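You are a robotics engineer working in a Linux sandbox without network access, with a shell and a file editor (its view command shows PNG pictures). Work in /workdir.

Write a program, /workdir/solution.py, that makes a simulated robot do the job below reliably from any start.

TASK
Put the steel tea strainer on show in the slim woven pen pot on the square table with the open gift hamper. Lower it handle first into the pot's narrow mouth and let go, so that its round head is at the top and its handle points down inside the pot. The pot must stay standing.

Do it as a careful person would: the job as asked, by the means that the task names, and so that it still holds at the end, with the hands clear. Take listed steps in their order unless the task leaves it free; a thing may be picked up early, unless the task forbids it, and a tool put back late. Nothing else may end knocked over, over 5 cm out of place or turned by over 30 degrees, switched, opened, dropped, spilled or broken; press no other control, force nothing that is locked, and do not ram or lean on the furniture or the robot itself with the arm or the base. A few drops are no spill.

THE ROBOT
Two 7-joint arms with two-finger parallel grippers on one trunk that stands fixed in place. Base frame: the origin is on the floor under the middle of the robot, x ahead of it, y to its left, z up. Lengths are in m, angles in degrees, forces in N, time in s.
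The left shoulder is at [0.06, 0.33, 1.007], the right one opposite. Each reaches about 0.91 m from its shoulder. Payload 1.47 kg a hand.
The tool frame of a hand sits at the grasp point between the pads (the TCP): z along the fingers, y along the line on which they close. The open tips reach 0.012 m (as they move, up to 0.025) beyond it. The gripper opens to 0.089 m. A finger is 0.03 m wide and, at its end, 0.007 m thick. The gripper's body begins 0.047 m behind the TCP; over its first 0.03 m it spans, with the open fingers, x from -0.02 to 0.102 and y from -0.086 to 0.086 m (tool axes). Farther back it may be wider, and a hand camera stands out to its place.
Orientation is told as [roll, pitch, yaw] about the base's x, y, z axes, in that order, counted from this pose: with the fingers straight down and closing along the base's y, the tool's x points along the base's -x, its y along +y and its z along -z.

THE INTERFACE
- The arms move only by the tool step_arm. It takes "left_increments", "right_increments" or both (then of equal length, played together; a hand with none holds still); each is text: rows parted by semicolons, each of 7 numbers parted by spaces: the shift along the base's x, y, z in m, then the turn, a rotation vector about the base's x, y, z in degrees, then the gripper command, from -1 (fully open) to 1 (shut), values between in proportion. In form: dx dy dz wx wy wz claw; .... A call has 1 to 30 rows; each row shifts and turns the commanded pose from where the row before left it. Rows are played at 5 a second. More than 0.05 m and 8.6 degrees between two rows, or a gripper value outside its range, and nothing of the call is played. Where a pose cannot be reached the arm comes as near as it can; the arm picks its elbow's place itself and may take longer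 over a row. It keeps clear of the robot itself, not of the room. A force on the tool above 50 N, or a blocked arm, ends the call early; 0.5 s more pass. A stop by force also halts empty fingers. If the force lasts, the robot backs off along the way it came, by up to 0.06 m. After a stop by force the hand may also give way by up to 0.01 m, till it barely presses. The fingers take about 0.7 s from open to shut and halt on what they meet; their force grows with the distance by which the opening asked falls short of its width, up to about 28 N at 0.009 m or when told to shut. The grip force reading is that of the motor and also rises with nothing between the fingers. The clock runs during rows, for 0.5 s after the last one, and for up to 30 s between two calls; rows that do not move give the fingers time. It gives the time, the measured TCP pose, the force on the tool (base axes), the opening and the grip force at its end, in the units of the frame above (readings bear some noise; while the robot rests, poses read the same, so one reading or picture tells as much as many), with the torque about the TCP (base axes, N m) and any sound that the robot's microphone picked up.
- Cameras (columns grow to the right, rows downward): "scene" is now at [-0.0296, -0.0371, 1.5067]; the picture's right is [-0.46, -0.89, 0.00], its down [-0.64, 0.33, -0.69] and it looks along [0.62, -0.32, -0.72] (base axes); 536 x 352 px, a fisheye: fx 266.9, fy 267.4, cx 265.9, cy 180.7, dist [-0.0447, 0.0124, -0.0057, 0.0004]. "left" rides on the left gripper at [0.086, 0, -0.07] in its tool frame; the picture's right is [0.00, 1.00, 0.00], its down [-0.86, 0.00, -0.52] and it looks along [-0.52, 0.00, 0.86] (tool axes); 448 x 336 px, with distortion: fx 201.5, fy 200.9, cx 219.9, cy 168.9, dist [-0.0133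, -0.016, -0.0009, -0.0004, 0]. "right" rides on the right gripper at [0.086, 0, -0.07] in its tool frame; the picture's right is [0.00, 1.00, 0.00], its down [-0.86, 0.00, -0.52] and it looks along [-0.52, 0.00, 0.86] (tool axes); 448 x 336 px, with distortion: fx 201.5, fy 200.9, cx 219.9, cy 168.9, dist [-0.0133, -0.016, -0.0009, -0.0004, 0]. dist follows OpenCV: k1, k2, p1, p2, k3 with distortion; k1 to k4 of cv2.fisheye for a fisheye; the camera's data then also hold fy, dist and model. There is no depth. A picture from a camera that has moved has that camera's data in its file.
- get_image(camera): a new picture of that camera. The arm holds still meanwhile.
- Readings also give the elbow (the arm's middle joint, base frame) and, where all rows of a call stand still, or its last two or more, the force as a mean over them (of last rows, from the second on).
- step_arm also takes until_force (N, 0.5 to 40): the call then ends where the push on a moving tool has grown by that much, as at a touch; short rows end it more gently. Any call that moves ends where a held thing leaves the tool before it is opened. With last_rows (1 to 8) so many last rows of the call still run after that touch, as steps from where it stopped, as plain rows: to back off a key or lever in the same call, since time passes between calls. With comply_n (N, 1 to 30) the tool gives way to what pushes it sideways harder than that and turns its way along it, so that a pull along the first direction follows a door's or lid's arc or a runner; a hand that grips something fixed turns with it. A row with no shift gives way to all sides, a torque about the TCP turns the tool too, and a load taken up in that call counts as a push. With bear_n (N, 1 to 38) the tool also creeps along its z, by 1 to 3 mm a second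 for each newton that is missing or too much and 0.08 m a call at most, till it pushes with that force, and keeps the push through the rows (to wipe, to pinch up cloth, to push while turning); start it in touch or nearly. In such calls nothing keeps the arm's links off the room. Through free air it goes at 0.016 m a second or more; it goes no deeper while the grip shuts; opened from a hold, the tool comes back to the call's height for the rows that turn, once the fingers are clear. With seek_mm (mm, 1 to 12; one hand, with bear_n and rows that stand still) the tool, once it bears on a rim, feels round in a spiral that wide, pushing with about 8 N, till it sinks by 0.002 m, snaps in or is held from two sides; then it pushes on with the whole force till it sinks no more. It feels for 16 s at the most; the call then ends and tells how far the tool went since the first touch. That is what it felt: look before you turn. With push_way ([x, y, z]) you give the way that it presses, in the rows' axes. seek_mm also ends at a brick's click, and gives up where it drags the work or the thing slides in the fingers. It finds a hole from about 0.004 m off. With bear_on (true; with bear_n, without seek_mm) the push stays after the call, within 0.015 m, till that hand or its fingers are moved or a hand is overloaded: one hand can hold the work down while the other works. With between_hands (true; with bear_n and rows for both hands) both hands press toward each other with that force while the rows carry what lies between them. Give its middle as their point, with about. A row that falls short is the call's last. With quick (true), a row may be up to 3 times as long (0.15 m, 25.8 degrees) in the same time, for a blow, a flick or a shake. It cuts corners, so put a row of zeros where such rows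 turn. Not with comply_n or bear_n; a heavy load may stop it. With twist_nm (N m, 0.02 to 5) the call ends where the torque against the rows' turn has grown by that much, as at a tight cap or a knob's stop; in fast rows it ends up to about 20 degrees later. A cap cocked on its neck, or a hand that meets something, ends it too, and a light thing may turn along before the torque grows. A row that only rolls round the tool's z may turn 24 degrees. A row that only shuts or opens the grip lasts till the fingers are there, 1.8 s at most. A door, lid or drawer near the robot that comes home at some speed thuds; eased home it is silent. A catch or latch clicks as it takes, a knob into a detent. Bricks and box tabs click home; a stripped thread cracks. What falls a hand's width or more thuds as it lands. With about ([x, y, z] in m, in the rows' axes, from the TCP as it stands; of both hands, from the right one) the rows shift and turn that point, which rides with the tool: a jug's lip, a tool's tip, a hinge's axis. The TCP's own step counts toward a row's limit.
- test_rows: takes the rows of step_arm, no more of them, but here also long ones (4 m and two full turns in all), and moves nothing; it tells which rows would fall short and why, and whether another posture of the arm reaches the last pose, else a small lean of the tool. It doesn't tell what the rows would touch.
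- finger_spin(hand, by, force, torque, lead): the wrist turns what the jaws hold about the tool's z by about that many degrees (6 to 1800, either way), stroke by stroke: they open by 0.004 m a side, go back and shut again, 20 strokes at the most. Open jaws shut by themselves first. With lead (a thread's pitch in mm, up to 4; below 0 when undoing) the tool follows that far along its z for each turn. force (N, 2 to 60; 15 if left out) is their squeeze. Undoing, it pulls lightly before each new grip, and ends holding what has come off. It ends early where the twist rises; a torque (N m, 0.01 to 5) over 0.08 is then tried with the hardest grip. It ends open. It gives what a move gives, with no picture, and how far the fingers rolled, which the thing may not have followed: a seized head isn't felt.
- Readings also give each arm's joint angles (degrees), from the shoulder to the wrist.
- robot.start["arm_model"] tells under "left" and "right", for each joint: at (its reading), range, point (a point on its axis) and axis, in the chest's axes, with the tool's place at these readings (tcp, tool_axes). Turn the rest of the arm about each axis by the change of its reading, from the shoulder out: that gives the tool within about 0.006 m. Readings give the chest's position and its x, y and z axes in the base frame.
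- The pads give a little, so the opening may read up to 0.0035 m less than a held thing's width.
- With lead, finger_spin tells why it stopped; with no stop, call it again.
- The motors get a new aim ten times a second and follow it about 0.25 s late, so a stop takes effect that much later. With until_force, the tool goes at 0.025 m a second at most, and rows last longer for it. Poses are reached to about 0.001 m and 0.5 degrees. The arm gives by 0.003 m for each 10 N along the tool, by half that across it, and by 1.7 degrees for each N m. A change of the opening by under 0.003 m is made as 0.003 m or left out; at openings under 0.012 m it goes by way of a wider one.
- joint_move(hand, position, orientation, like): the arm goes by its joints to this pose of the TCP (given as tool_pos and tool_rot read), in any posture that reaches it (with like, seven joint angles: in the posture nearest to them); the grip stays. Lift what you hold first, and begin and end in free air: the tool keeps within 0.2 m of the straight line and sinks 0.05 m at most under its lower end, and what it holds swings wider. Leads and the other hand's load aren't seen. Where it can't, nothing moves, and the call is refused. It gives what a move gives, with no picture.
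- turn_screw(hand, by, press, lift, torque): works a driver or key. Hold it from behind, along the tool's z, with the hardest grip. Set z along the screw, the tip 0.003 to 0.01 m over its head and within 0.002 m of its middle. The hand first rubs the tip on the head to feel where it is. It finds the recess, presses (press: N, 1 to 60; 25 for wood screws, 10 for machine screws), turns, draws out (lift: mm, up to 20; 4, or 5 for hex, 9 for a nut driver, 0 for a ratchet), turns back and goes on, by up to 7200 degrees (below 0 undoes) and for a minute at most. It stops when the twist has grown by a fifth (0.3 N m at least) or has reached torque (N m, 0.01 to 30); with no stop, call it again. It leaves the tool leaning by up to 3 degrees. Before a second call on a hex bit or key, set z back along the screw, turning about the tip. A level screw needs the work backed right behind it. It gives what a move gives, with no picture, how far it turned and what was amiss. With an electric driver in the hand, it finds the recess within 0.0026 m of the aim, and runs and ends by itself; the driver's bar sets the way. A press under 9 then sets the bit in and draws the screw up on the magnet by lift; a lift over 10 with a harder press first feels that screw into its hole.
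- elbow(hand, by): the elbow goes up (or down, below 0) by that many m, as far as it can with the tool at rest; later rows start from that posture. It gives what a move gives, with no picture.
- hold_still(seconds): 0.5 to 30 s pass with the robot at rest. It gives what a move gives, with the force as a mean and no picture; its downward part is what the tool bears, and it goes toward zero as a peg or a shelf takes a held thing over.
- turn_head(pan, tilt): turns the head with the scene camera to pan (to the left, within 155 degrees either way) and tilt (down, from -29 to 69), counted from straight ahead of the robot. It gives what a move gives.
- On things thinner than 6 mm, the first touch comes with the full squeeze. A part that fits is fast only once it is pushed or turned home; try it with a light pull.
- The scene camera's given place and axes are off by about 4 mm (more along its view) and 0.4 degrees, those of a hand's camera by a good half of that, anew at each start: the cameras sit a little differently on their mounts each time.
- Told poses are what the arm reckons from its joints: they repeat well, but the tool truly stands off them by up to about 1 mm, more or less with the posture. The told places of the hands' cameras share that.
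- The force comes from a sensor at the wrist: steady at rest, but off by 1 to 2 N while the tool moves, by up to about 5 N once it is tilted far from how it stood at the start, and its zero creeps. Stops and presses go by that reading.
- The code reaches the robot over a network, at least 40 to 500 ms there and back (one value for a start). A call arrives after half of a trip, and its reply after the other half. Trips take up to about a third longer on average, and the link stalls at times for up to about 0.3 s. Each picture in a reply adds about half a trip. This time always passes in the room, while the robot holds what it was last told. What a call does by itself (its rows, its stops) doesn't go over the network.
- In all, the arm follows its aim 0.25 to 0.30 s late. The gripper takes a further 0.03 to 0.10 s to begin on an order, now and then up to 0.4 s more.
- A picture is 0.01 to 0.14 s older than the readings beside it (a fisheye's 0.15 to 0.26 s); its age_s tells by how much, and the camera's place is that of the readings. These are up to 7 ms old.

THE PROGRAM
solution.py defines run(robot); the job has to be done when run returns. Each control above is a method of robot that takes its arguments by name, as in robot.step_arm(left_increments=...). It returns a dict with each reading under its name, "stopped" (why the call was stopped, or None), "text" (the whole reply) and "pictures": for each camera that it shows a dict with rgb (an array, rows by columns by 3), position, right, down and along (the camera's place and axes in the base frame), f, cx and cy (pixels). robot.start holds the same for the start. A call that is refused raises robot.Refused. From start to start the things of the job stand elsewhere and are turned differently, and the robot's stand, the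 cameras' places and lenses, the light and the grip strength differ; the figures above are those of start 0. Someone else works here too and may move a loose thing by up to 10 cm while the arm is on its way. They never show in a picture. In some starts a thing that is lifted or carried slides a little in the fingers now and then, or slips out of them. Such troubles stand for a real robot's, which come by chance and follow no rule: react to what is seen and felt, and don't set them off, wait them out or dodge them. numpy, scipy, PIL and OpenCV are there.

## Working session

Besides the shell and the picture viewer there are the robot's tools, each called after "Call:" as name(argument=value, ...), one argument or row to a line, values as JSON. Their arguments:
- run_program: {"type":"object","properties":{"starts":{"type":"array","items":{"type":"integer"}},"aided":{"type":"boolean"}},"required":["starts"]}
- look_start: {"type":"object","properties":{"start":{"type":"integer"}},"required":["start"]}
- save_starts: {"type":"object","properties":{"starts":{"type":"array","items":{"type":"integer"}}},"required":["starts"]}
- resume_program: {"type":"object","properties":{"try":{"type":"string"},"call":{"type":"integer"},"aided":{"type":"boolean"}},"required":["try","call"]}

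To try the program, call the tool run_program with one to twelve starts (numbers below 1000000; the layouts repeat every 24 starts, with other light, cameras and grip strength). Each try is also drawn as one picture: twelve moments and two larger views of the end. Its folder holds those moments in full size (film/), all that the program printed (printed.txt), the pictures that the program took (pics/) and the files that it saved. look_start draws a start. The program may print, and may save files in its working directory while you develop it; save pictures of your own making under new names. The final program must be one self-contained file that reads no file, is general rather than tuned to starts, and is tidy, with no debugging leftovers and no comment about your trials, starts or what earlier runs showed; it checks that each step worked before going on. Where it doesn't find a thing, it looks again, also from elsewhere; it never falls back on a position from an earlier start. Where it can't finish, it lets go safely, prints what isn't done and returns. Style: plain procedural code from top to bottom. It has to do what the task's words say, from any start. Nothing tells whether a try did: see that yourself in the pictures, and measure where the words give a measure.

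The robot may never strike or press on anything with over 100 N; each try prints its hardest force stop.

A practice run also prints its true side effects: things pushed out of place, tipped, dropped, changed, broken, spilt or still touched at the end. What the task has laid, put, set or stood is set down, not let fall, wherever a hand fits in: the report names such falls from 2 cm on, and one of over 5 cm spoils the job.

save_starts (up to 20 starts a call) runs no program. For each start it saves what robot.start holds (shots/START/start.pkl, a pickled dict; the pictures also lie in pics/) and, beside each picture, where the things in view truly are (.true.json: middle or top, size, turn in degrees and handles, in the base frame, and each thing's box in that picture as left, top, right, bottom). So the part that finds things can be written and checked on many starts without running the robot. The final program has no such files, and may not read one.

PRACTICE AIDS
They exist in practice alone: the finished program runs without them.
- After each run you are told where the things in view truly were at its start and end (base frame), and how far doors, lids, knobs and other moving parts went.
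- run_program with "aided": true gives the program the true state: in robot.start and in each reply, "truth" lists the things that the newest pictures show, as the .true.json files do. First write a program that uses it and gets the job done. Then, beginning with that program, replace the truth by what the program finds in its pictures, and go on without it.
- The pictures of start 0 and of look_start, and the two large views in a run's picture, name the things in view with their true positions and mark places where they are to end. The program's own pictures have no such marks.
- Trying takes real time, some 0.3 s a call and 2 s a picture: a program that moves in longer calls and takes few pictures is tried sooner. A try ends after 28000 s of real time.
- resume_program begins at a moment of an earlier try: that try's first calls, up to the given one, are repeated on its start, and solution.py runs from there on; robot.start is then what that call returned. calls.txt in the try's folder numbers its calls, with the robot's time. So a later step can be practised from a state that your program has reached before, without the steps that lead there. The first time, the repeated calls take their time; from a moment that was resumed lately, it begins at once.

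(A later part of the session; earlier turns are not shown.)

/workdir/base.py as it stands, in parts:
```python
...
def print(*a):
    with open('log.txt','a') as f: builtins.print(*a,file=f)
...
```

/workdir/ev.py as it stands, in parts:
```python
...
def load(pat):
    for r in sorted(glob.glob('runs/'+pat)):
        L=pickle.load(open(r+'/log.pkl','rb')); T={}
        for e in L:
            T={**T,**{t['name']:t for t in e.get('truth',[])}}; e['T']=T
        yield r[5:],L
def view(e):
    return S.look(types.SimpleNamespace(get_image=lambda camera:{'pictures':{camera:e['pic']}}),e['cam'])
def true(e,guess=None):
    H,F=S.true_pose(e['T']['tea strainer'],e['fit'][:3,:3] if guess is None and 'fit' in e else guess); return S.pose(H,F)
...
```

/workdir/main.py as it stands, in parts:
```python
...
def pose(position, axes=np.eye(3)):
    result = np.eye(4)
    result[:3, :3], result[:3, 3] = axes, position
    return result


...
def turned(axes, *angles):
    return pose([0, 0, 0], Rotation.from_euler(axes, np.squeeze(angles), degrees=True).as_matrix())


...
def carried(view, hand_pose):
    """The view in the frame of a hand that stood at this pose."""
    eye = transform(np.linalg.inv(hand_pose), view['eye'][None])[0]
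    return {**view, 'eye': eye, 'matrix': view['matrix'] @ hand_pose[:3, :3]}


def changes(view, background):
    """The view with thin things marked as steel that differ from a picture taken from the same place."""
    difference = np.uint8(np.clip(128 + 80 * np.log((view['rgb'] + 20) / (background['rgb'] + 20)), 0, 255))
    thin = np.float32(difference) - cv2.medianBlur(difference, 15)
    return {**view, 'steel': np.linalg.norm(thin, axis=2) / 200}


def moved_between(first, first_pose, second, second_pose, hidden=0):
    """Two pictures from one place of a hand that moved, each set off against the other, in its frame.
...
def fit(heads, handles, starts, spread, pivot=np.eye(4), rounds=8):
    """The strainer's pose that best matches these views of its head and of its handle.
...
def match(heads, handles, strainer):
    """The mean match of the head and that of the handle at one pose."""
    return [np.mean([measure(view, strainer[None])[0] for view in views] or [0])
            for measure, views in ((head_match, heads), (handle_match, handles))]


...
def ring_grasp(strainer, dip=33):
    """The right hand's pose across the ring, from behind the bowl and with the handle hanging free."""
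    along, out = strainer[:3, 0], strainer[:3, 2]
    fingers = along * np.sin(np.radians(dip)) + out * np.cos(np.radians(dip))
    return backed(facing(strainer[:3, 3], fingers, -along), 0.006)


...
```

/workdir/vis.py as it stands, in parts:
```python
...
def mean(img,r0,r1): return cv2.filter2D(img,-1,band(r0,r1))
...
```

View /workdir/pics/m.png

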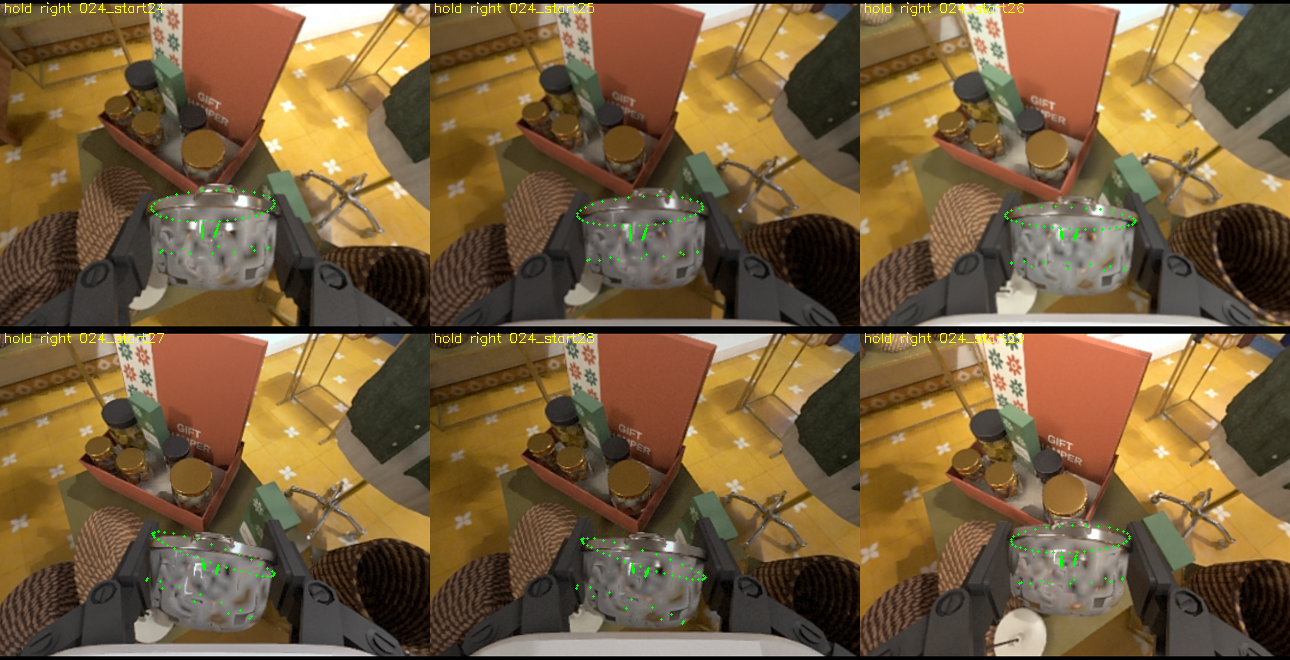

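```bash
cd /workdir && cat > t.py <<'EOF'
import ev,numpy as np,solution as S,cv2,sys,time
np.set_printoptions(suppress=True)
meant=np.linalg.inv(S.ring_grasp(np.eye(4)))
tot={}
for pat in ('023*','024*'):
  for n,L in ev.load(pat):
    i=[k for k,e in enumerate(L) if e['tag'].startswith('pot close') and e['cam']=='left'][0]
    first=L[i]; E=[e for e in L[i+1:] if e['tag']=='hold'][:8]; v0=ev.view(first); EL,ER=E[::2],E[1::2]
    out=[]
    for own in (1,0):
        V=S.moved_between(v0,first['right'],ev.view(EL[0]),EL[0]['right']); o=[]; mins=[]
        for k in range(4):
            O=[S.carried(ev.view(ER[k]),ER[k]['right'])] if own else []
            if k==0:
                h=S.fit(O,V,[meant@S.turned('yz',p,r) for p in range(-32,33,6) for r in (-4,4)],[0.002,0.001,0.003,3,3,3]); m0=S.match([],V[:1],h)[1]
            else:
                V[1]=S.carried(S.changes(ev.view(EL[k]),v0),EL[k]['right'])
                h=S.fit(O,V,[S.pose(meant[:3,3],np.eye(3))@S.pose([0,0,0])@np.linalg.inv(S.pose(meant[:3,3]))@h],[0.001,0.001,0.002,2,1,1])
            T=ev.true(EL[k],(EL[k]['right']@h)[:3,:3]); d=((EL[k]['right']@h-T)@[.139,0,0,1])[:3]*1000
            o.append(d); mins.append(S.match([],V[1:],h)[1])
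        d=np.mean(o[1:3],0); tot.setdefault(own,[]).append(d)
        out.append('%s %.2f|'%(np.round(d).astype(int),m0)+' '.join('%.2f'%m for m in mins))
    print(n,*['%-42s'%x for x in out])
for k in tot: print(k,np.mean(tot[k],0).round(1),np.std(tot[k],0).round(1))
EOF
python3 t.py
```

```text
023_start10 [ 1 -1  0] 0.76|0.73 0.47 0.37 0.28        [ 0 -1  1] 0.75|0.75 0.53 0.38 0.32       
023_start11 [-1 -1 -7] 0.71|0.63 0.65 0.44 0.41        [-1 -2 -4] 0.81|0.69 0.67 0.48 0.39       
023_start21 [ 0 15  6] 0.17|0.71 0.72 0.77 0.62        [ 5 -4  5] 0.61|0.77 0.68 0.77 0.69       
023_start8 [ 6  1 -2] 0.64|0.68 0.51 0.45 0.51        [ 4 -1 -3] 0.81|0.81 0.73 0.55 0.50       
024_start24 [ 2  3 -1] 0.97|0.91 0.87 0.79 0.77        [ 2  1 -2] 0.97|0.92 0.91 0.84 0.76       
024_start25 [ 1  0 -3] 0.88|0.83 0.89 0.77 0.70        [ 0 -1  0] 0.90|0.89 0.94 0.81 0.85       
024_start26 [-1  2 -4] 0.76|0.74 0.74 0.86 0.73        [ 0  2 -1] 0.79|0.78 0.86 0.92 0.79       
024_start27 [-2  2 -4] 0.88|0.86 0.92 0.85 0.83        [-2  2 -2] 0.87|0.90 0.93 0.87 0.86       
024_start28 [-2 -1 -1] 0.75|0.93 0.86 0.86 0.73        [-2  0  2] 0.80|0.90 0.83 0.91 0.88       
024_start29 [4 4 1] 0.57|0.57 0.46 -0.09 0.37          [4 4 8] 0.56|0.58 0.47 0.12 0.43          
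024_start30 [-1  6 -3] 0.96|0.81 0.73 0.66 0.63        [-1  6 -3] 0.94|0.87 0.76 0.72 0.75       
024_start31 [ 6 -3  0] 0.87|0.86 0.73 0.52 0.10        [ 7 -2 -1] 0.87|0.85 0.73 0.54 0.34       
024_start33 [ 1  0 -4] 0.70|0.71 0.75 0.58 0.41        [ 1 -2 -2] 0.76|0.72 0.87 0.60 0.51       
024_start36 [ 1 -3 -4] 0.70|0.94 0.95 0.90 0.88        [ 1 -3 -3] 0.75|0.95 0.95 0.93 0.84       
024_start38 [ 3  2 -1] 0.87|0.90 0.91 0.84 0.82        [ 3  2 -1] 0.90|0.95 0.91 0.84 0.82       
024_start47 [ 1  2 -1] 0.84|0.62 0.66 0.65 0.73        [0 2 0] 0.89|0.80 0.54 0.65 0.79          
1 [ 1.2  1.7 -1.8] [2.5 4.  2.9]
0 [ 1.4  0.2 -0.3] [2.6 2.5 2.9]
```

```bash
cd /workdir && wc -l main.py dev.py && sed -n 1,330p main.py
```

```text
  721 main.py
   55 dev.py
  776 total
"""Stand the tea strainer, handle first, in the woven pen pot.

The left hand picks the strainer up by its handle and holds it upright. The right hand takes it
over by the ring, which leaves the whole handle free, and lowers it into the pot while the left
hand's camera watches from the side.

Poses are 4 x 4 matrices in the base frame, lengths in m, angles in degrees. The strainer's frame
sits in the middle of its ring, with x along the handle and z out of the bowl's open side.
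"""
import cv2
import numpy as np
from scipy.spatial.transform import Rotation

UP = np.array([0.0, 0.0, 1.0])
FINGERS_DOWN = np.diag([-1.0, 1.0, -1.0])
OPEN = 0.089
CLEAR_HEIGHT = 1.0
ATTEMPTS = 9

HANDLE_END = 0.139
HANDLE_GRIP = 0.053
RESTING_SLOPE = 14
POT_DEPTH = 0.122

CIRCLE = np.array([[np.cos(a), np.sin(a), 0] for a in np.radians(range(0, 360, 10))])
HEAD = np.vstack([CIRCLE * radius - UP * depth for radius, depth in
                  [(0.035, -0.005), (0.035, -0.001), (0.031, 0.012), (0.029, 0.022), (0.02, 0.03)]])
WIRES = np.array([[x, side * (0.0057 + 0.012 * x), 0] for x in np.arange(0.05, 0.16, 0.003) for side in (-1, 1)])
CELL = 0.003

now = {}  # the newest readings
jaws = {'left': OPEN, 'right': OPEN}  # the opening asked of each hand
grips = {}  # the strainer's pose in the frame of each hand that holds it


class Setback(Exception):
    """A step did not work out; the job is taken up again from what the hands then hold."""


# ---------------------------------------------------------------- poses

def pose(position, axes=np.eye(3)):
    result = np.eye(4)
    result[:3, :3], result[:3, 3] = axes, position
    return result


def heading(azimuth, dip=0):
    azimuth, dip = np.radians([azimuth, dip])
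    return np.array([np.cos(azimuth) * np.cos(dip), np.sin(azimuth) * np.cos(dip), -np.sin(dip)])


def azimuth_of(vector):
    return np.degrees(np.arctan2(vector[1], vector[0]))


def facing(position, z, x=UP):
    """The pose whose z is given and whose x lies as near as it can to the given one."""
    y = np.cross(z, x)
    y = y / np.linalg.norm(y)
    return pose(position, np.column_stack([np.cross(y, z), y, z]))


def turned(axes, *angles):
    return pose([0, 0, 0], Rotation.from_euler(axes, np.squeeze(angles), degrees=True).as_matrix())


def backed(hand_pose, distance):
    return hand_pose @ pose([0, 0, -distance])


def raised(any_pose, height):
    return pose(UP * height) @ any_pose


def gap(start, goal):
    """The shift and the turn (a rotation vector) that lead from one pose to another."""
    turn = Rotation.from_matrix(goal[:3, :3] @ start[:3, :3].T).as_rotvec(degrees=True)
    return goal[:3, 3] - start[:3, 3], turn


def near(one, other, distance, angle):
    shift, turn = gap(one, other)
    return np.linalg.norm(shift) < distance and np.linalg.norm(turn) < angle


def transform(poses, points):
    return points @ np.swapaxes(poses[..., :3, :3], -1, -2) + poses[..., None, :3, 3]


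# ---------------------------------------------------------------- arms

def tool(hand):
    axes = Rotation.from_euler('xyz', now[hand + '_tool_rot'], degrees=True).as_matrix()
    return pose(now[hand + '_tool_pos'], axes @ FINGERS_DOWN)


def play(robot, hand, steps, **options):
    claw = 1 - 2 * jaws[hand] / OPEN
    rows = ';'.join(' '.join('%.5f' % value for value in [*step, claw]) for step in steps)
    now.update(robot.step_arm(**{hand + '_increments': rows}, **options))
    dev_move(hand)  # DEV


def move(robot, hand, goal, touch=None):
    """Go straight to the goal and tell if the hand arrived.

    With touch (N), a contact that is felt twice at the same place ends the move.
    """
    for _ in range(4):
        start = tool(hand)
        shift, turn = gap(start, goal)
        stride = 0.003 if touch else 0.025
        rows = int(min(29, 1 + max(np.linalg.norm(shift) / stride, np.linalg.norm(turn) / 6)))
        steps = [np.r_[shift, turn] / rows] * rows + [np.zeros(6)]
        play(robot, hand, steps, **({'until_force': touch} if touch else {}))
        if jaws[hand] == 0:
            check_hold(hand)
        if near(tool(hand), goal, 0.003, 3):
            return True
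        if near(tool(hand), start, 0.002, 1) or (now['stopped'] and not touch):
            break
    if not touch:
        raise Setback('the %s hand fell short (%s)' % (hand, now['stopped'] or 'out of reach'))
    return False


def set_jaws(robot, hand, width):
    jaws[hand] = width
    play(robot, hand, [np.zeros(6)] * 2)


def holds(hand):
    """Whether the left hand has the handle or the rim, or the right hand the whole ring."""
    least, most = (0.0015, 0.011) if hand == 'left' else (0.057, 0.073)
    return jaws[hand] == 0 and least < now[hand + '_opening'] < most


def check_hold(hand):
    if not holds(hand):
        raise Setback('the %s hand does not hold the strainer' % hand)


def arm_at(model, angles):
    """The tool's pose, and each joint's axis and place, at these joint angles."""
    link, axes, places = pose(now['chest position'], np.transpose(now['chest axes'])), [], []
    turns = np.array(model['axis']) * (angles - model['at'])[:, None]
    turns = Rotation.from_rotvec(turns, degrees=True).as_matrix()
    for axis, point, turn in zip(model['axis'], model['point'], turns):
        axes.append(link[:3, :3] @ axis)
        places.append(link[:3, :3] @ point + link[:3, 3])
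        link = link @ pose(point - turn @ point, turn)
    return link @ pose(model['tcp'], np.transpose(model['tool_axes'])), np.array(axes), np.array(places)


def rehearse(model, angles, route):
    """Follow a route on the arm's model: the last joint angles and the least room left to a joint."""
    low, high = np.transpose(model['range'])
    low[1] = -15  # with the upper arm upright, the shoulder may swing either way
    room = np.inf
    for goal in route:
        shift, turn = gap(arm_at(model, angles)[0], goal)
        steps = int(1 + max(np.linalg.norm(shift) / 0.02, np.linalg.norm(turn) / 5))
        for steps_left in [*range(steps, 0, -1), 1, 1]:
            here, axes, places = arm_at(model, angles)
            shift, turn = gap(here, goal)
            error = np.r_[shift, 0.3 * np.radians(turn)] / steps_left
            jacobian = np.vstack([np.cross(axes, here[:3, 3] - places).T, 0.3 * axes.T])
            damped = jacobian @ jacobian.T + 1e-4 * np.eye(6)
            angles = angles + np.degrees(jacobian.T @ np.linalg.solve(damped, error))
            elbow_out = abs(places[3, 1] - places[0, 1])
            room = min(room, *(angles - low), *(high - angles), 200 * (0.3 - elbow_out))
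        if np.linalg.norm(error) > 0.002:
            room = -np.inf
    return angles, room


def take_posture(robot, hand, route):
    """Go to the route's first pose in a posture from which the joints can follow all of it."""
    model, present = now['arm_model'][hand], np.array(now[hand + '_joint angles'])
    seeds = [np.array([-swing, 40.0, swing, 100, wrist, 30, -wrist])
             for swing in (-30, 0, 30, 60) for wrist in (-90, -45, 0, 45, 90)]
    choices = []
    for seed in [present] + seeds:
        angles = rehearse(model, seed, route[:1])[0]
        room = rehearse(model, angles, route)[1]
        choices.append((min(room, 30) - 0.03 * np.abs(angles - present).max(), room, angles))
    rotation = Rotation.from_matrix(route[0][:3, :3] @ FINGERS_DOWN).as_euler('xyz', degrees=True)
    for _, room, angles in sorted(choices, key=lambda choice: -choice[0]):
        dev_print('posture', hand, np.round(room), np.round(angles))  # DEV
        if room < 2:
            continue
        try:
            if np.abs(angles - present).max() > 2:
                now.update(robot.joint_move(hand=hand, position=route[0][:3, 3].tolist(),
                                            orientation=rotation.tolist(), like=angles.tolist()))
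                dev_move(hand)  # DEV
            return
        except robot.Refused:
            dev_print('REFUSED')  # DEV
            continue
    raise Setback('the %s arm cannot reach all that it has to' % hand)


def within_reach(hand, goal, spare):
    """Whether the arm gets to this pose with so much length to spare."""
    model = now['arm_model'][hand]
    return rehearse(model, np.array([0.0, 40, 0, 100, 0, 30, 0]), [backed(goal, -spare)])[1] > -np.inf


# ---------------------------------------------------------------- pictures

def look(robot, hand):
    """A picture from a hand's camera, as log brightness, log green/red and log blue/red."""
    picture = robot.get_image(camera=hand)['pictures'][hand]
    lens = np.array([[picture['f'], 0, picture['cx']], [0, picture['fy'], picture['cy']], [0, 0, 1]])
    rgb = cv2.undistort(np.float32(picture['rgb']), lens, np.array(picture['dist'], float))
    rgb = cv2.GaussianBlur(rgb, (0, 0), 0.6)
    red, green, blue = cv2.split(np.log(rgb + 8))
    colour = np.dstack([(red + green + blue) / 3, green - red, blue - red])
    return {'eye': np.array(picture['position']), 'focal': picture['f'], 'rgb': rgb, 'colour': colour,
            'matrix': lens @ np.array([picture['right'], picture['down'], picture['along']]),
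            'pale': blue - red, 'steel': colour @ np.float32([-0.5, 2, 0.6]), 'hidden': 0}


def carried(view, hand_pose):
    """The view in the frame of a hand that stood at this pose."""
    eye = transform(np.linalg.inv(hand_pose), view['eye'][None])[0]
    return {**view, 'eye': eye, 'matrix': view['matrix'] @ hand_pose[:3, :3]}


def changes(view, background):
    """The view with thin things marked as steel that differ from a picture taken from the same place."""
    difference = np.uint8(np.clip(128 + 80 * np.log((view['rgb'] + 20) / (background['rgb'] + 20)), 0, 255))
    thin = np.float32(difference) - cv2.medianBlur(difference, 15)
    return {**view, 'steel': np.linalg.norm(thin, axis=2) / 200}


def moved_between(first, first_pose, second, second_pose, hidden=0):
    """Two pictures from one place of a hand that moved, each set off against the other, in its frame.

    The handle is left out of account up to the distance hidden from the ring's middle.
    """
    views = carried(changes(first, second), first_pose), carried(changes(second, first), second_pose)
    return [{**view, 'hidden': hidden} for view in views]


def pixels(view, points):
    scaled = np.float32((points - view['eye']) @ view['matrix'].T)
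    return scaled[..., :2] / np.maximum(scaled[..., 2:], 1e-3)


def read(image, places):
    return cv2.remap(image, places, None, cv2.INTER_LINEAR, borderValue=(np.nan,) * 4)


def ramp(value, zero, one):
    return np.clip((value - zero) / (one - zero), 0, 1)


def around(image, inner, outer):
    """For each cell of a top view, the mean over a ring round it."""
    reach = int(outer / CELL) + 1
    radius = np.hypot(*np.mgrid[-reach:reach + 1, -reach:reach + 1]) * CELL
    kernel = np.float32((radius >= inner) & (radius <= outer))
    return cv2.filter2D(image, -1, kernel / kernel.sum())


def like_bowl(light, green, blue):
    """A grey disc, neither black nor white, on a warm ground."""
    grey = ramp(blue, -0.7, -0.35) * ramp(green, 0.1, 0) * ramp(light, 3.3, 3.8) * ramp(light, 5.1, 4.85)
    return around(grey, 0, 0.031) * ramp(around(ramp(blue, -0.4, -0.6), 0.038, 0.048), 0.3, 0.9)


def like_mouth(light, green, blue):
    """A narrow, lit ring of wicker round a darker hollow of wicker."""
    wicker = ramp(np.abs(green - 0.47 * blue), 0.15, 0.07) * ramp(np.abs(blue + 0.83), 0.4, 0.25)
    lit = wicker * ramp(light, 3.6, 4.2)
    hollow = ramp(around(light, 0.031, 0.037) - around(light, 0, 0.025), 0, 0.8)
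    hollow *= ramp(around(wicker, 0, 0.025), 0.2, 0.7)
    return around(lit, 0.031, 0.037) * hollow * (1 - 0.5 * around(lit, 0.042, 0.05))


def search(views, likeness, middle, span, layer=0.008):
    """The point within span of the middle that all views show most like the thing, and how like."""
    xs, ys, zs = (np.arange(centre - half, centre + half, step)
                  for centre, half, step in zip(middle, span, (CELL, CELL, layer)))
    best = (-1, None)
    for z in zs:
        plane = np.stack(np.broadcast_arrays(xs[:, None], ys, z), -1)
        total = count = 0
        for view in views:
            top_view = read(view['colour'], pixels(view, plane))
            inside = cv2.erode(np.uint8(np.isfinite(top_view[..., 0])), np.ones((21, 21)))
            total = total + inside * likeness(*cv2.split(np.nan_to_num(top_view)))
            count = count + inside
        score = total / np.maximum(count, 0.7 * len(views))
        if score.max() > best[0]:
            best = (score.max(), plane.reshape(-1, 3)[score.argmax()])
    return best


def head_match(view, poses):
    """How much greyer the picture is just inside the head's outline than outside, for each pose."""
    outward = np.float32(CIRCLE[:, :2])
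    points = pixels(view, transform(poses, HEAD))
    corners = np.take_along_axis(points, (points @ outward.T).argmax(1)[..., None], 1)
    sides = np.roll(corners, -1, 1) - corners
    normals = (outward + np.roll(outward, -1, 0)) / 2
    step = np.float32(max(1.5, 0.0015 * view['focal'] / np.linalg.norm(poses[0, :3, 3] - view['eye'])))
    contrast = 0
    for share in (0.17, 0.5, 0.83):
        edge = corners + share * sides + normals
        drop = read(view['pale'], edge - step * normals) - read(view['pale'], edge + step * normals)
        contrast = contrast + np.nan_to_num(np.tanh(drop / 0.3)) / 3
    lengths = np.linalg.norm(sides, axis=2) + 1e-6
    return (contrast * lengths).sum(1) / lengths.sum(1)


def handle_match(view, poses):
    """How well the handle's wires stand out from both flanks, and stop at its end, for each pose."""
    model = WIRES[WIRES[:, 0] > view['hidden']]
    points = transform(poses, model)
    rays = points - view['eye']
    outward = np.cross(rays, poses[:, None, :3, 0])
    outward *= np.sign((outward * poses[:, None, :3, 1]).sum(2) * model[:, 1])[..., None]
    width = np.maximum(0.003, 2.4 * np.linalg.norm(rays, axis=2, keepdims=True) / view['focal'])
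    outward *= width / np.linalg.norm(outward, axis=2, keepdims=True)
    wires, flanks = (read(view['steel'], pixels(view, places)) for places in (points, points + outward))
    ridge = np.nan_to_num(np.tanh((wires - np.maximum(flanks[:, ::2], flanks[:, 1::2]).repeat(2, 1)) / 0.05))
```

```bash
cd /workdir && sed -n 330,760p main.py
```

```text
    ridge = np.nan_to_num(np.tanh((wires - np.maximum(flanks[:, ::2], flanks[:, 1::2]).repeat(2, 1)) / 0.05))
    on_handle = model[:, 0] < HANDLE_END
    return (ridge[:, on_handle].sum(1) - ridge[:, ~on_handle].clip(0).sum(1)) / on_handle.sum()


def fit(heads, handles, starts, spread, pivot=np.eye(4), rounds=8):
    """The strainer's pose that best matches these views of its head and of its handle.

    Poses are tried round each of the starts; spread gives their shifts and turns in the pivot's frame.
    Each round narrows the tries and drops the worse starts.
    """
    random, spread = np.random.default_rng(0), np.array(spread)
    searches = [(start, np.zeros(6), np.ones(6)) for start in starts]
    for _ in range(rounds):
        results = []
        for start, best, width in searches:
            tries = np.vstack([best, best + width * random.standard_normal((299, 6))])
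            moves = np.tile(np.eye(4), (len(tries), 1, 1))
            moves[:, :3, 3] = (tries * spread)[:, :3]
            moves[:, :3, :3] = Rotation.from_rotvec((tries * spread)[:, 3:], degrees=True).as_matrix()
            poses = start @ pivot @ moves @ np.linalg.inv(pivot)
            matches = [head_match(view, poses) for view in heads] + [handle_match(view, poses) for view in handles]
            scores = np.mean(matches, axis=0) - 0.004 * (tries ** 2).sum(1)
            order = np.argsort(-scores)[:20]
            narrowed = (start, tries[order[0]], 0.3 * width + 0.7 * tries[order].std(0))
            results.append((scores[order[0]], poses[order[0]], narrowed))
        results.sort(key=lambda result: -result[0])
        searches = [result[2] for result in results[:2 + len(results) // 2]]
    return results[0][1]


def match(heads, handles, strainer):
    """The mean match of the head and that of the handle at one pose."""
    return [np.mean([measure(view, strainer[None])[0] for view in views] or [0])
            for measure, views in ((head_match, heads), (handle_match, handles))]


def unmoved(view, before, mouth):
    """Whether two pictures from one place show the weave of the pot's wall in the same spot."""
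    toward = azimuth_of(view['eye'] - mouth)
    wall = np.array([[mouth + 0.036 * heading(toward + side) - UP * depth for side in range(-60, 61, 4)]
                     for depth in np.arange(0.01, 0.1, 0.002)])
    weaves = [np.nan_to_num(read(each['colour'], pixels(view, wall))[..., 0]) for each in (view, before)]
    one, other = ((weave - cv2.blur(weave, (7, 7))).ravel() for weave in weaves)
    dev_print('  weave %.2f' % np.corrcoef(one, other)[0, 1])  # DEV
    return np.corrcoef(one, other)[0, 1] > 0.5


# ---------------------------------------------------------------- the steps

def lookout(hand, forward=0.0, outward=0.0):
    """A pose high over the space in front of the robot, with the camera looking down on it."""
    side = 1 if hand == 'left' else -1
    return facing([0.62 + forward, side * (0.2 + outward), CLEAR_HEIGHT], heading(-20 * side, 50))


def survey(robot):
    """Find the lying strainer and the pot's mouth, from more places if the first ones don't do."""
    for hand in jaws:
        take_posture(robot, hand, [lookout(hand)])
        if jaws[hand] < OPEN:
            set_jaws(robot, hand, OPEN)
    level = turned('y', -RESTING_SLOPE)
    for places in ([(0, 0), (0, 0.07), (0.07, 0.03)], [(0.1, -0.05), (0.1, 0.1), (0.03, -0.05)],
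                   [(-0.05, 0.15), (0.05, 0.2), (-0.05, 0.05)]):
        views = []
        for place in places:
            for hand in jaws:
                move(robot, hand, lookout(hand, *place))
                views.append(look(robot, hand))
        mouth_match, mouth = search(views, like_mouth, [0.72, 0, 0.76], [0.35, 0.5, 0.1])
        bowl_match, bowl = search(views, like_bowl, [0.72, 0, mouth[2] - 0.09], [0.35, 0.5, 0.025])
        guesses = [pose(bowl) @ turned('ZY', yaw, RESTING_SLOPE) for yaw in range(0, 360, 20)]
        strainer = fit(views, views, guesses, [0.003, 0.003, 0.004, 0, 0, 8], level, rounds=5)
        strainer = fit(views, views, [strainer], [0.004, 0.004, 0.005, 0, 0, 4], level)
        dev_pot('survey %.2f' % mouth_match, mouth)  # DEV
        dev_fit('survey %.2f' % bowl_match, strainer, match(views, views, strainer))  # DEV
        if mouth_match > 0.35 and bowl_match > 0.5 and match(views, views, strainer)[1] > 0.1:
            return strainer, mouth
    raise Setback('the strainer or the pot is not to be seen')


def pick_route(strainer):
    """The left hand's way to the handle: two places to look from, then in low from the side."""
    across = azimuth_of(strainer[:3, 0]) - 90
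    spot = (strainer @ [HANDLE_GRIP, 0, 0, 1])[:3]
    steep, slanted = (facing(spot, heading(across, dip), heading(across + 90)) for dip in (55, 40))
    grasp = facing((strainer @ [HANDLE_GRIP, 0.002, 0.0132, 1])[:3], heading(across, 32), strainer[:3, 0])
    beside = pose(-0.028 * heading(across)) @ grasp
    return [backed(steep, 0.15), backed(slanted, 0.085), raised(beside, 0.01), beside, grasp]


def handle_hold():
    """How the strainer lies in the left hand once the pads have turned its handle flat."""
    return facing([0, 0, 0.011], np.array([0, 1, 0]), [1, 0, 0.17]) @ pose([-HANDLE_GRIP, 0, 0])


def rim_pinch(strainer):
    """The left hand's pose with one finger in the bowl and the other outside it."""
    across = azimuth_of(strainer[:3, 0]) - 90
    return backed(facing((strainer @ [0, 0.033, 0, 1])[:3], heading(across, 58), strainer[:3, 0]), 0.011)


def ring_grasp(strainer, dip=33):
    """The right hand's pose across the ring, from behind the bowl and with the handle hanging free."""
    along, out = strainer[:3, 0], strainer[:3, 2]
    fingers = along * np.sin(np.radians(dip)) + out * np.cos(np.radians(dip))
    return backed(facing(strainer[:3, 3], fingers, -along), 0.006)


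def upright(position, azimuth):
    return facing(position, heading(azimuth), -UP)


def meeting_place(strainer):
    """Where the strainer changes hands: upright over its own place, as far as the right arm reaches."""
    meeting = upright(strainer[:3, 3] + 0.2 * UP, 45)
    for _ in range(15):
        if within_reach('right', ring_grasp(meeting), 0.03):
            break
        meeting = backed(meeting, 0.01)
    return meeting


def watch_pose(mouth):
    """Where the left hand's camera sees the pot's mouth and the space above it."""
    return facing(mouth - 0.19 * heading(-43) + 0.15 * UP, heading(-55, 20), heading(35))


def pot_side(mouth):
    """The azimuth from which the right hand comes to the pot."""
    shoulder = arm_at(now['arm_model']['right'], np.zeros(7))[2][0]
    return azimuth_of(mouth - shoulder)


def waiting_place(mouth):
    """Where the strainer hangs short of the pot, so that both cameras see the mouth."""
    side = pot_side(mouth)
    return upright(mouth - 0.12 * heading(side) + (HANDLE_END + 0.075) * UP, side + 30)


def prepare(robot, strainer, mouth, meeting):
    """Give both arms a posture from which they can go through the whole job."""
    route, offer = pick_route(strainer), meeting @ np.linalg.inv(handle_hold())
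    route += [raised(route[-1], 0.06), offer, backed(offer, 0.08), raised(backed(offer, 0.08), 0.08)]
    take_posture(robot, 'left', [lookout('left')] + route + [watch_pose(mouth)])
    over = upright(mouth, pot_side(mouth))
    stations = [meeting, raised(meeting, 0.1), waiting_place(mouth), raised(over, 0.17), raised(over, 0.02)]
    route = [backed(ring_grasp(meeting, 15), 0.09)] + [ring_grasp(station) for station in stations]
    take_posture(robot, 'right', [lookout('right')] + route)


def close_in(robot, strainer, stops):
    """Take the left hand through the first stops of its way, making sure that the strainer still lies there."""
    level, close_views = turned('y', -RESTING_SLOPE), []
    for stop in range(stops):
        if stop == 2:
            set_jaws(robot, 'left', 0.03)
        move(robot, 'left', pick_route(strainer)[stop])
        close, far = look(robot, 'left'), look(robot, 'right')
        fresh = fit([far], [close], [strainer], [0.004, 0.004, 0.002, 0, 0, 2], level)
        head, handle = match([far], [close], fresh)
        dev_fit('stop %d' % stop, fresh, (head, handle))  # DEV
        if head < 0.3 or handle < -0.1 or not near(fresh, strainer, 0.012, 8):
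            raise Setback('the strainer is not where it was')
        close_views.append(close)
        strainer = fit(close_views[:2] + [far], close_views, [fresh], [0.003, 0.003, 0.003, 0, 0, 2], level)
        dev_fit('  all', strainer, match(close_views[:2], close_views, strainer))  # DEV
    return strainer


def draw_closer(robot, strainer):
    """Pinch the rim with the left hand and bring the strainer so near that its handle can be taken."""
    pinch, grasp = rim_pinch(strainer), pick_route(strainer)[-1]
    take_posture(robot, 'left', [lookout('left')] + pick_route(strainer)[:2] + [backed(pinch, 0.04), pinch])
    pulls = [pose(distance * strainer[:3, 1]) for distance in (0.02, 0.03, 0.04, 0.05, 0.06)]
    pull = next((pull for pull in pulls if within_reach('left', pull @ grasp, 0.03)), pulls[-1])
    pinch = rim_pinch(close_in(robot, strainer, 2))
    set_jaws(robot, 'left', 0.03)
    move(robot, 'left', backed(pinch, 0.04))
    if not move(robot, 'left', pinch, touch=4):
        raise Setback('the left hand does not get to the rim')
    set_jaws(robot, 'left', 0)
    check_hold('left')
    move(robot, 'left', raised(pinch, 0.007))
    move(robot, 'left', pull @ raised(pinch, 0.007))
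    move(robot, 'left', pull @ pinch, touch=4)
    set_jaws(robot, 'left', 0.03)
    withdraw(robot)


def pick_up(robot, strainer):
    """Feel for the ground beside the handle, slide the lower finger under it, grip and lift."""
    above, beside, grasp = pick_route(close_in(robot, strainer, 3))[2:]
    move(robot, 'left', above)
    move(robot, 'left', raised(beside, -0.01), touch=2.5)
    ground = max(tool('left')[2, 3] - beside[2, 3], -0.006)
    dev_print('ground %.4f' % ground)  # DEV
    move(robot, 'left', raised(beside, ground + 0.004))
    move(robot, 'left', raised(grasp, ground + 0.001), touch=4)
    dev_hold('left', 'before')  # DEV
    set_jaws(robot, 'left', 0)
    check_hold('left')
    grips['left'] = handle_hold()
    move(robot, 'left', raised(tool('left'), 0.06))
    dev_hold('left', 'lifted')  # DEV


def measure_offer(heads, handles, swings):
    """Update how the strainer lies in the left hand, in which it may have slid or swung by these angles."""
    grip = pose([HANDLE_GRIP, 0, 0])
    guesses = [grips['left'] @ grip @ turned('z', swing) @ np.linalg.inv(grip) for swing in swings]
    spread = [0.006, 0.006 if handles else 0.002, 0.002, 0, 0, 7]
    hold = fit(heads, handles, guesses, spread, grip)
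    dev_fit('offer', tool('left') @ hold, [match([v], [], hold)[0] for v in heads] + [match([], [v], hold)[1] for v in handles])  # DEV
    if match(heads[-1:], [], hold)[0] < 0.35:
        raise Setback('the strainer is not to be seen in the left hand')
    grips['left'] = hold


def hand_over(robot, meeting):
    """Hold the strainer upright with the left hand and take it by the ring with the right."""
    offer = meeting @ np.linalg.inv(handle_hold())
    move(robot, 'left', backed(offer, 0.025))
    move(robot, 'right', backed(ring_grasp(meeting, 15), 0.09))
    first, first_pose = look(robot, 'right'), tool('left')
    move(robot, 'left', offer)
    views = moved_between(first, first_pose, look(robot, 'right'), tool('left'), hidden=0.095)
    measure_offer(views, views, range(-75, 76, 10))
    lean = gap(tool('left') @ grips['left'], meeting)[1] @ meeting[:3, 2]
    dev_print('lean %.0f' % lean)  # DEV
    if abs(lean) > 70:
        raise Setback('the strainer has swung round in the left hand')
    if abs(lean) > 12:
        move(robot, 'left', meeting @ turned('z', -0.6 * lean) @ np.linalg.inv(grips['left']))
    for distance in (0.06, 0.03, 0):
        goal = backed(ring_grasp(tool('left') @ grips['left']), distance)
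        if not move(robot, 'right', goal, touch=5 if distance < 0.05 else None):
            raise Setback('the right hand met something on its way to the ring')
        measure_offer([carried(look(robot, 'right'), tool('left'))], [], (-15, 0, 15))
    move(robot, 'right', ring_grasp(tool('left') @ grips['left']), touch=5)
    set_jaws(robot, 'right', 0)
    check_hold('right')
    grips['right'] = np.linalg.inv(ring_grasp(np.eye(4)))
    set_jaws(robot, 'left', 0.04)
    move(robot, 'left', backed(tool('left'), 0.08))
    move(robot, 'right', raised(tool('right'), 0.1))


def carry(robot, strainer, touch=None):
    """Bring the strainer to this pose with the right hand."""
    return move(robot, 'right', strainer @ np.linalg.inv(grips['right']), touch)


def find_pot(robot, mouth):
    """Carry the strainer up to the pot and set the left hand to watch: the mouth and the left's view."""
    carry(robot, waiting_place(mouth))
    move(robot, 'left', raised(tool('left'), max(0, mouth[2] + 0.16 - tool('left')[2, 3])))
    jaws['left'] = OPEN
    views = []
    for height in (0, 0.06):
        move(robot, 'left', raised(watch_pose(mouth), height))
        views += [look(robot, 'right'), look(robot, 'left')]
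        mouth_match, found = search(views, like_mouth, mouth, [0.17, 0.17, 0.012], 0.003)
        dev_pot('close %.2f' % mouth_match, found)  # DEV
        if mouth_match > 0.25:
            return found, views[-1]
    raise Setback('the pot is not to be seen')


def measure_hold(robot, side_views):
    """Update how the strainer sits in the right hand, from its own camera and the left one's side views."""
    own = [carried(look(robot, 'right'), tool('right'))]
    meant = np.linalg.inv(ring_grasp(np.eye(4)))
    guesses = [pose(meant[:3, 3], grips['right'][:3, :3]) @ turned('yz', pitch, roll)
               for pitch in range(-32, 33, 8) for roll in (-12, 0, 12)]
    hold = fit(own, side_views, guesses, [0.003, 0.001, 0.003, 3, 4, 5])
    dev_fit('hold', tool('right') @ hold, match(own, [], hold)[:1] + [match([], [v], hold)[1] for v in side_views])  # DEV
    if match([], side_views[-1:], hold)[1] < 0.15:
        raise Setback('the handle is not to be seen below the right hand')
    if not near(hold, meant, 0.02, 30):
        raise Setback('the strainer sits askew in the right hand')
    grips['right'] = hold


def lower_into_pot(robot, mouth, first):
    """Guide the handle's tip through the mouth, lower it to the pot's floor and open the hand."""
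    over, first_pose = upright(mouth, pot_side(mouth)), tool('right')
    for tip_height in (0.05, 0.03, 0.012, -0.015):
        if not carry(robot, raised(over, HANDLE_END + tip_height), touch=3 if tip_height < 0.02 else None):
            raise Setback('the handle met something at the mouth')
        view = look(robot, 'left')
        if not unmoved(view, first, mouth):
            raise Setback('the pot is not where it was')
        measure_hold(robot, moved_between(first, first_pose, view, tool('right')))
        tip = tool('right') @ grips['right'] @ [HANDLE_END, 0, 0, 1]
        if tip_height < 0.02 and np.linalg.norm(tip[:2] - mouth[:2]) > 0.016:
            raise Setback('the handle is not over the middle of the mouth')
    standing = raised(over, HANDLE_END - POT_DEPTH)
    carry(robot, raised(standing, -0.018), touch=2.5)
    dev_fit('down', tool('right') @ grips['right'], [tool('right')[2, 1]], robot)  # DEV
    if not near(tool('right') @ grips['right'], standing, 0.022, 5):
        raise Setback('the handle does not go down into the pot')
    roll = abs(tool('right')[2, 1])  # the lower finger of a rolled hand sinks toward the rim as it opens
    move(robot, 'right', raised(tool('right'), 0.004 + 0.02 * roll))
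    set_jaws(robot, 'right', 0.085)


def stands_in_pot(robot, mouth):
    """With the right hand open and drawn back, whether the cameras show the head on top of the pot."""
    set_jaws(robot, 'right', 0.085)
    standing = upright(mouth + (HANDLE_END - POT_DEPTH) * UP, pot_side(mouth))
    for distance in (0.1, 0.04):
        move(robot, 'right', raised(backed(tool('right'), distance), 0.02))
        views = [look(robot, hand) for hand in jaws]
        strainer = fit(views, [], [standing], [0.004, 0.008, 0.008, 20, 8, 8], pose([HANDLE_END, 0, 0]), rounds=10)
        dev_fit('end', strainer, [match([v], [], strainer)[0] for v in views])  # DEV
        if match(views, [], strainer)[0] > 0.35:
            return True
    return False


def withdraw(robot):
    """Bring both hands up and clear, an empty one backing out first."""
    for hand in sorted(jaws, key=holds):
        if not holds(hand):
            set_jaws(robot, hand, max(jaws[hand], 0.03 if hand == 'left' else 0.085))
            if tool(hand)[2, 3] < CLEAR_HEIGHT - 0.05:
                move(robot, hand, backed(tool(hand), 0.07), touch=15)
        move(robot, hand, raised(tool(hand), max(0, CLEAR_HEIGHT - 0.04 - tool(hand)[2, 3])), touch=15)


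def put_back(robot, strainer, meeting):
    """Lay a held strainer down where it was found; the right hand first gives it back to the left."""
    if holds('right') and not holds('left'):
        offer = meeting @ np.linalg.inv(handle_hold())
        jaws['left'] = 0.05
        move(robot, 'left', backed(offer, 0.08))
        carry(robot, raised(meeting, 0.1))
        carry(robot, meeting)
        move(robot, 'left', offer, touch=5)
        set_jaws(robot, 'left', 0)
        check_hold('left')
    if holds('right'):
        set_jaws(robot, 'right', 0.085)
        move(robot, 'right', backed(tool('right'), 0.12))
    if holds('left'):
        beside, grasp = pick_route(strainer)[3:]
        move(robot, 'left', raised(grasp, 0.08))
        move(robot, 'left', grasp, touch=3)
        set_jaws(robot, 'left', 0.03)
        move(robot, 'left', pose(beside[:3, 3] - grasp[:3, 3]) @ raised(tool('left'), 0.004))
    withdraw(robot)


def run(robot):
    now.update(robot.start)
    robot = dev_start(robot)  # DEV
    strainer = mouth = meeting = None
    for attempt in range(ATTEMPTS + 1):
        try:
            if attempt:
                withdraw(robot)
            if attempt and attempt % 3 == 0:
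                put_back(robot, strainer, meeting)
            if attempt == ATTEMPTS:
                break
            if not holds('left') and not holds('right'):
                strainer, mouth = survey(robot)
                if not within_reach('left', pick_route(strainer)[-1], 0.015):
                    draw_closer(robot, strainer)
                    strainer, mouth = survey(robot)
                meeting = meeting_place(strainer)
                prepare(robot, strainer, mouth, meeting)
                pick_up(robot, strainer)
            if not holds('right'):
                hand_over(robot, meeting)
            mouth, view = find_pot(robot, mouth)
            try:
                lower_into_pot(robot, mouth, view)
            except Setback:
                if holds('right'):
                    raise
            if not stands_in_pot(robot, mouth):
                raise Setback('the strainer is not to be seen in the pot')
            withdraw(robot)
            print('The strainer stands in the pen pot.')
            return
        except Setback as setback:
            print('Setback:', setback)
            dev_print('SETBACK', setback)  # DEV
    print('Not done: the strainer is not in the pen pot.')
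```

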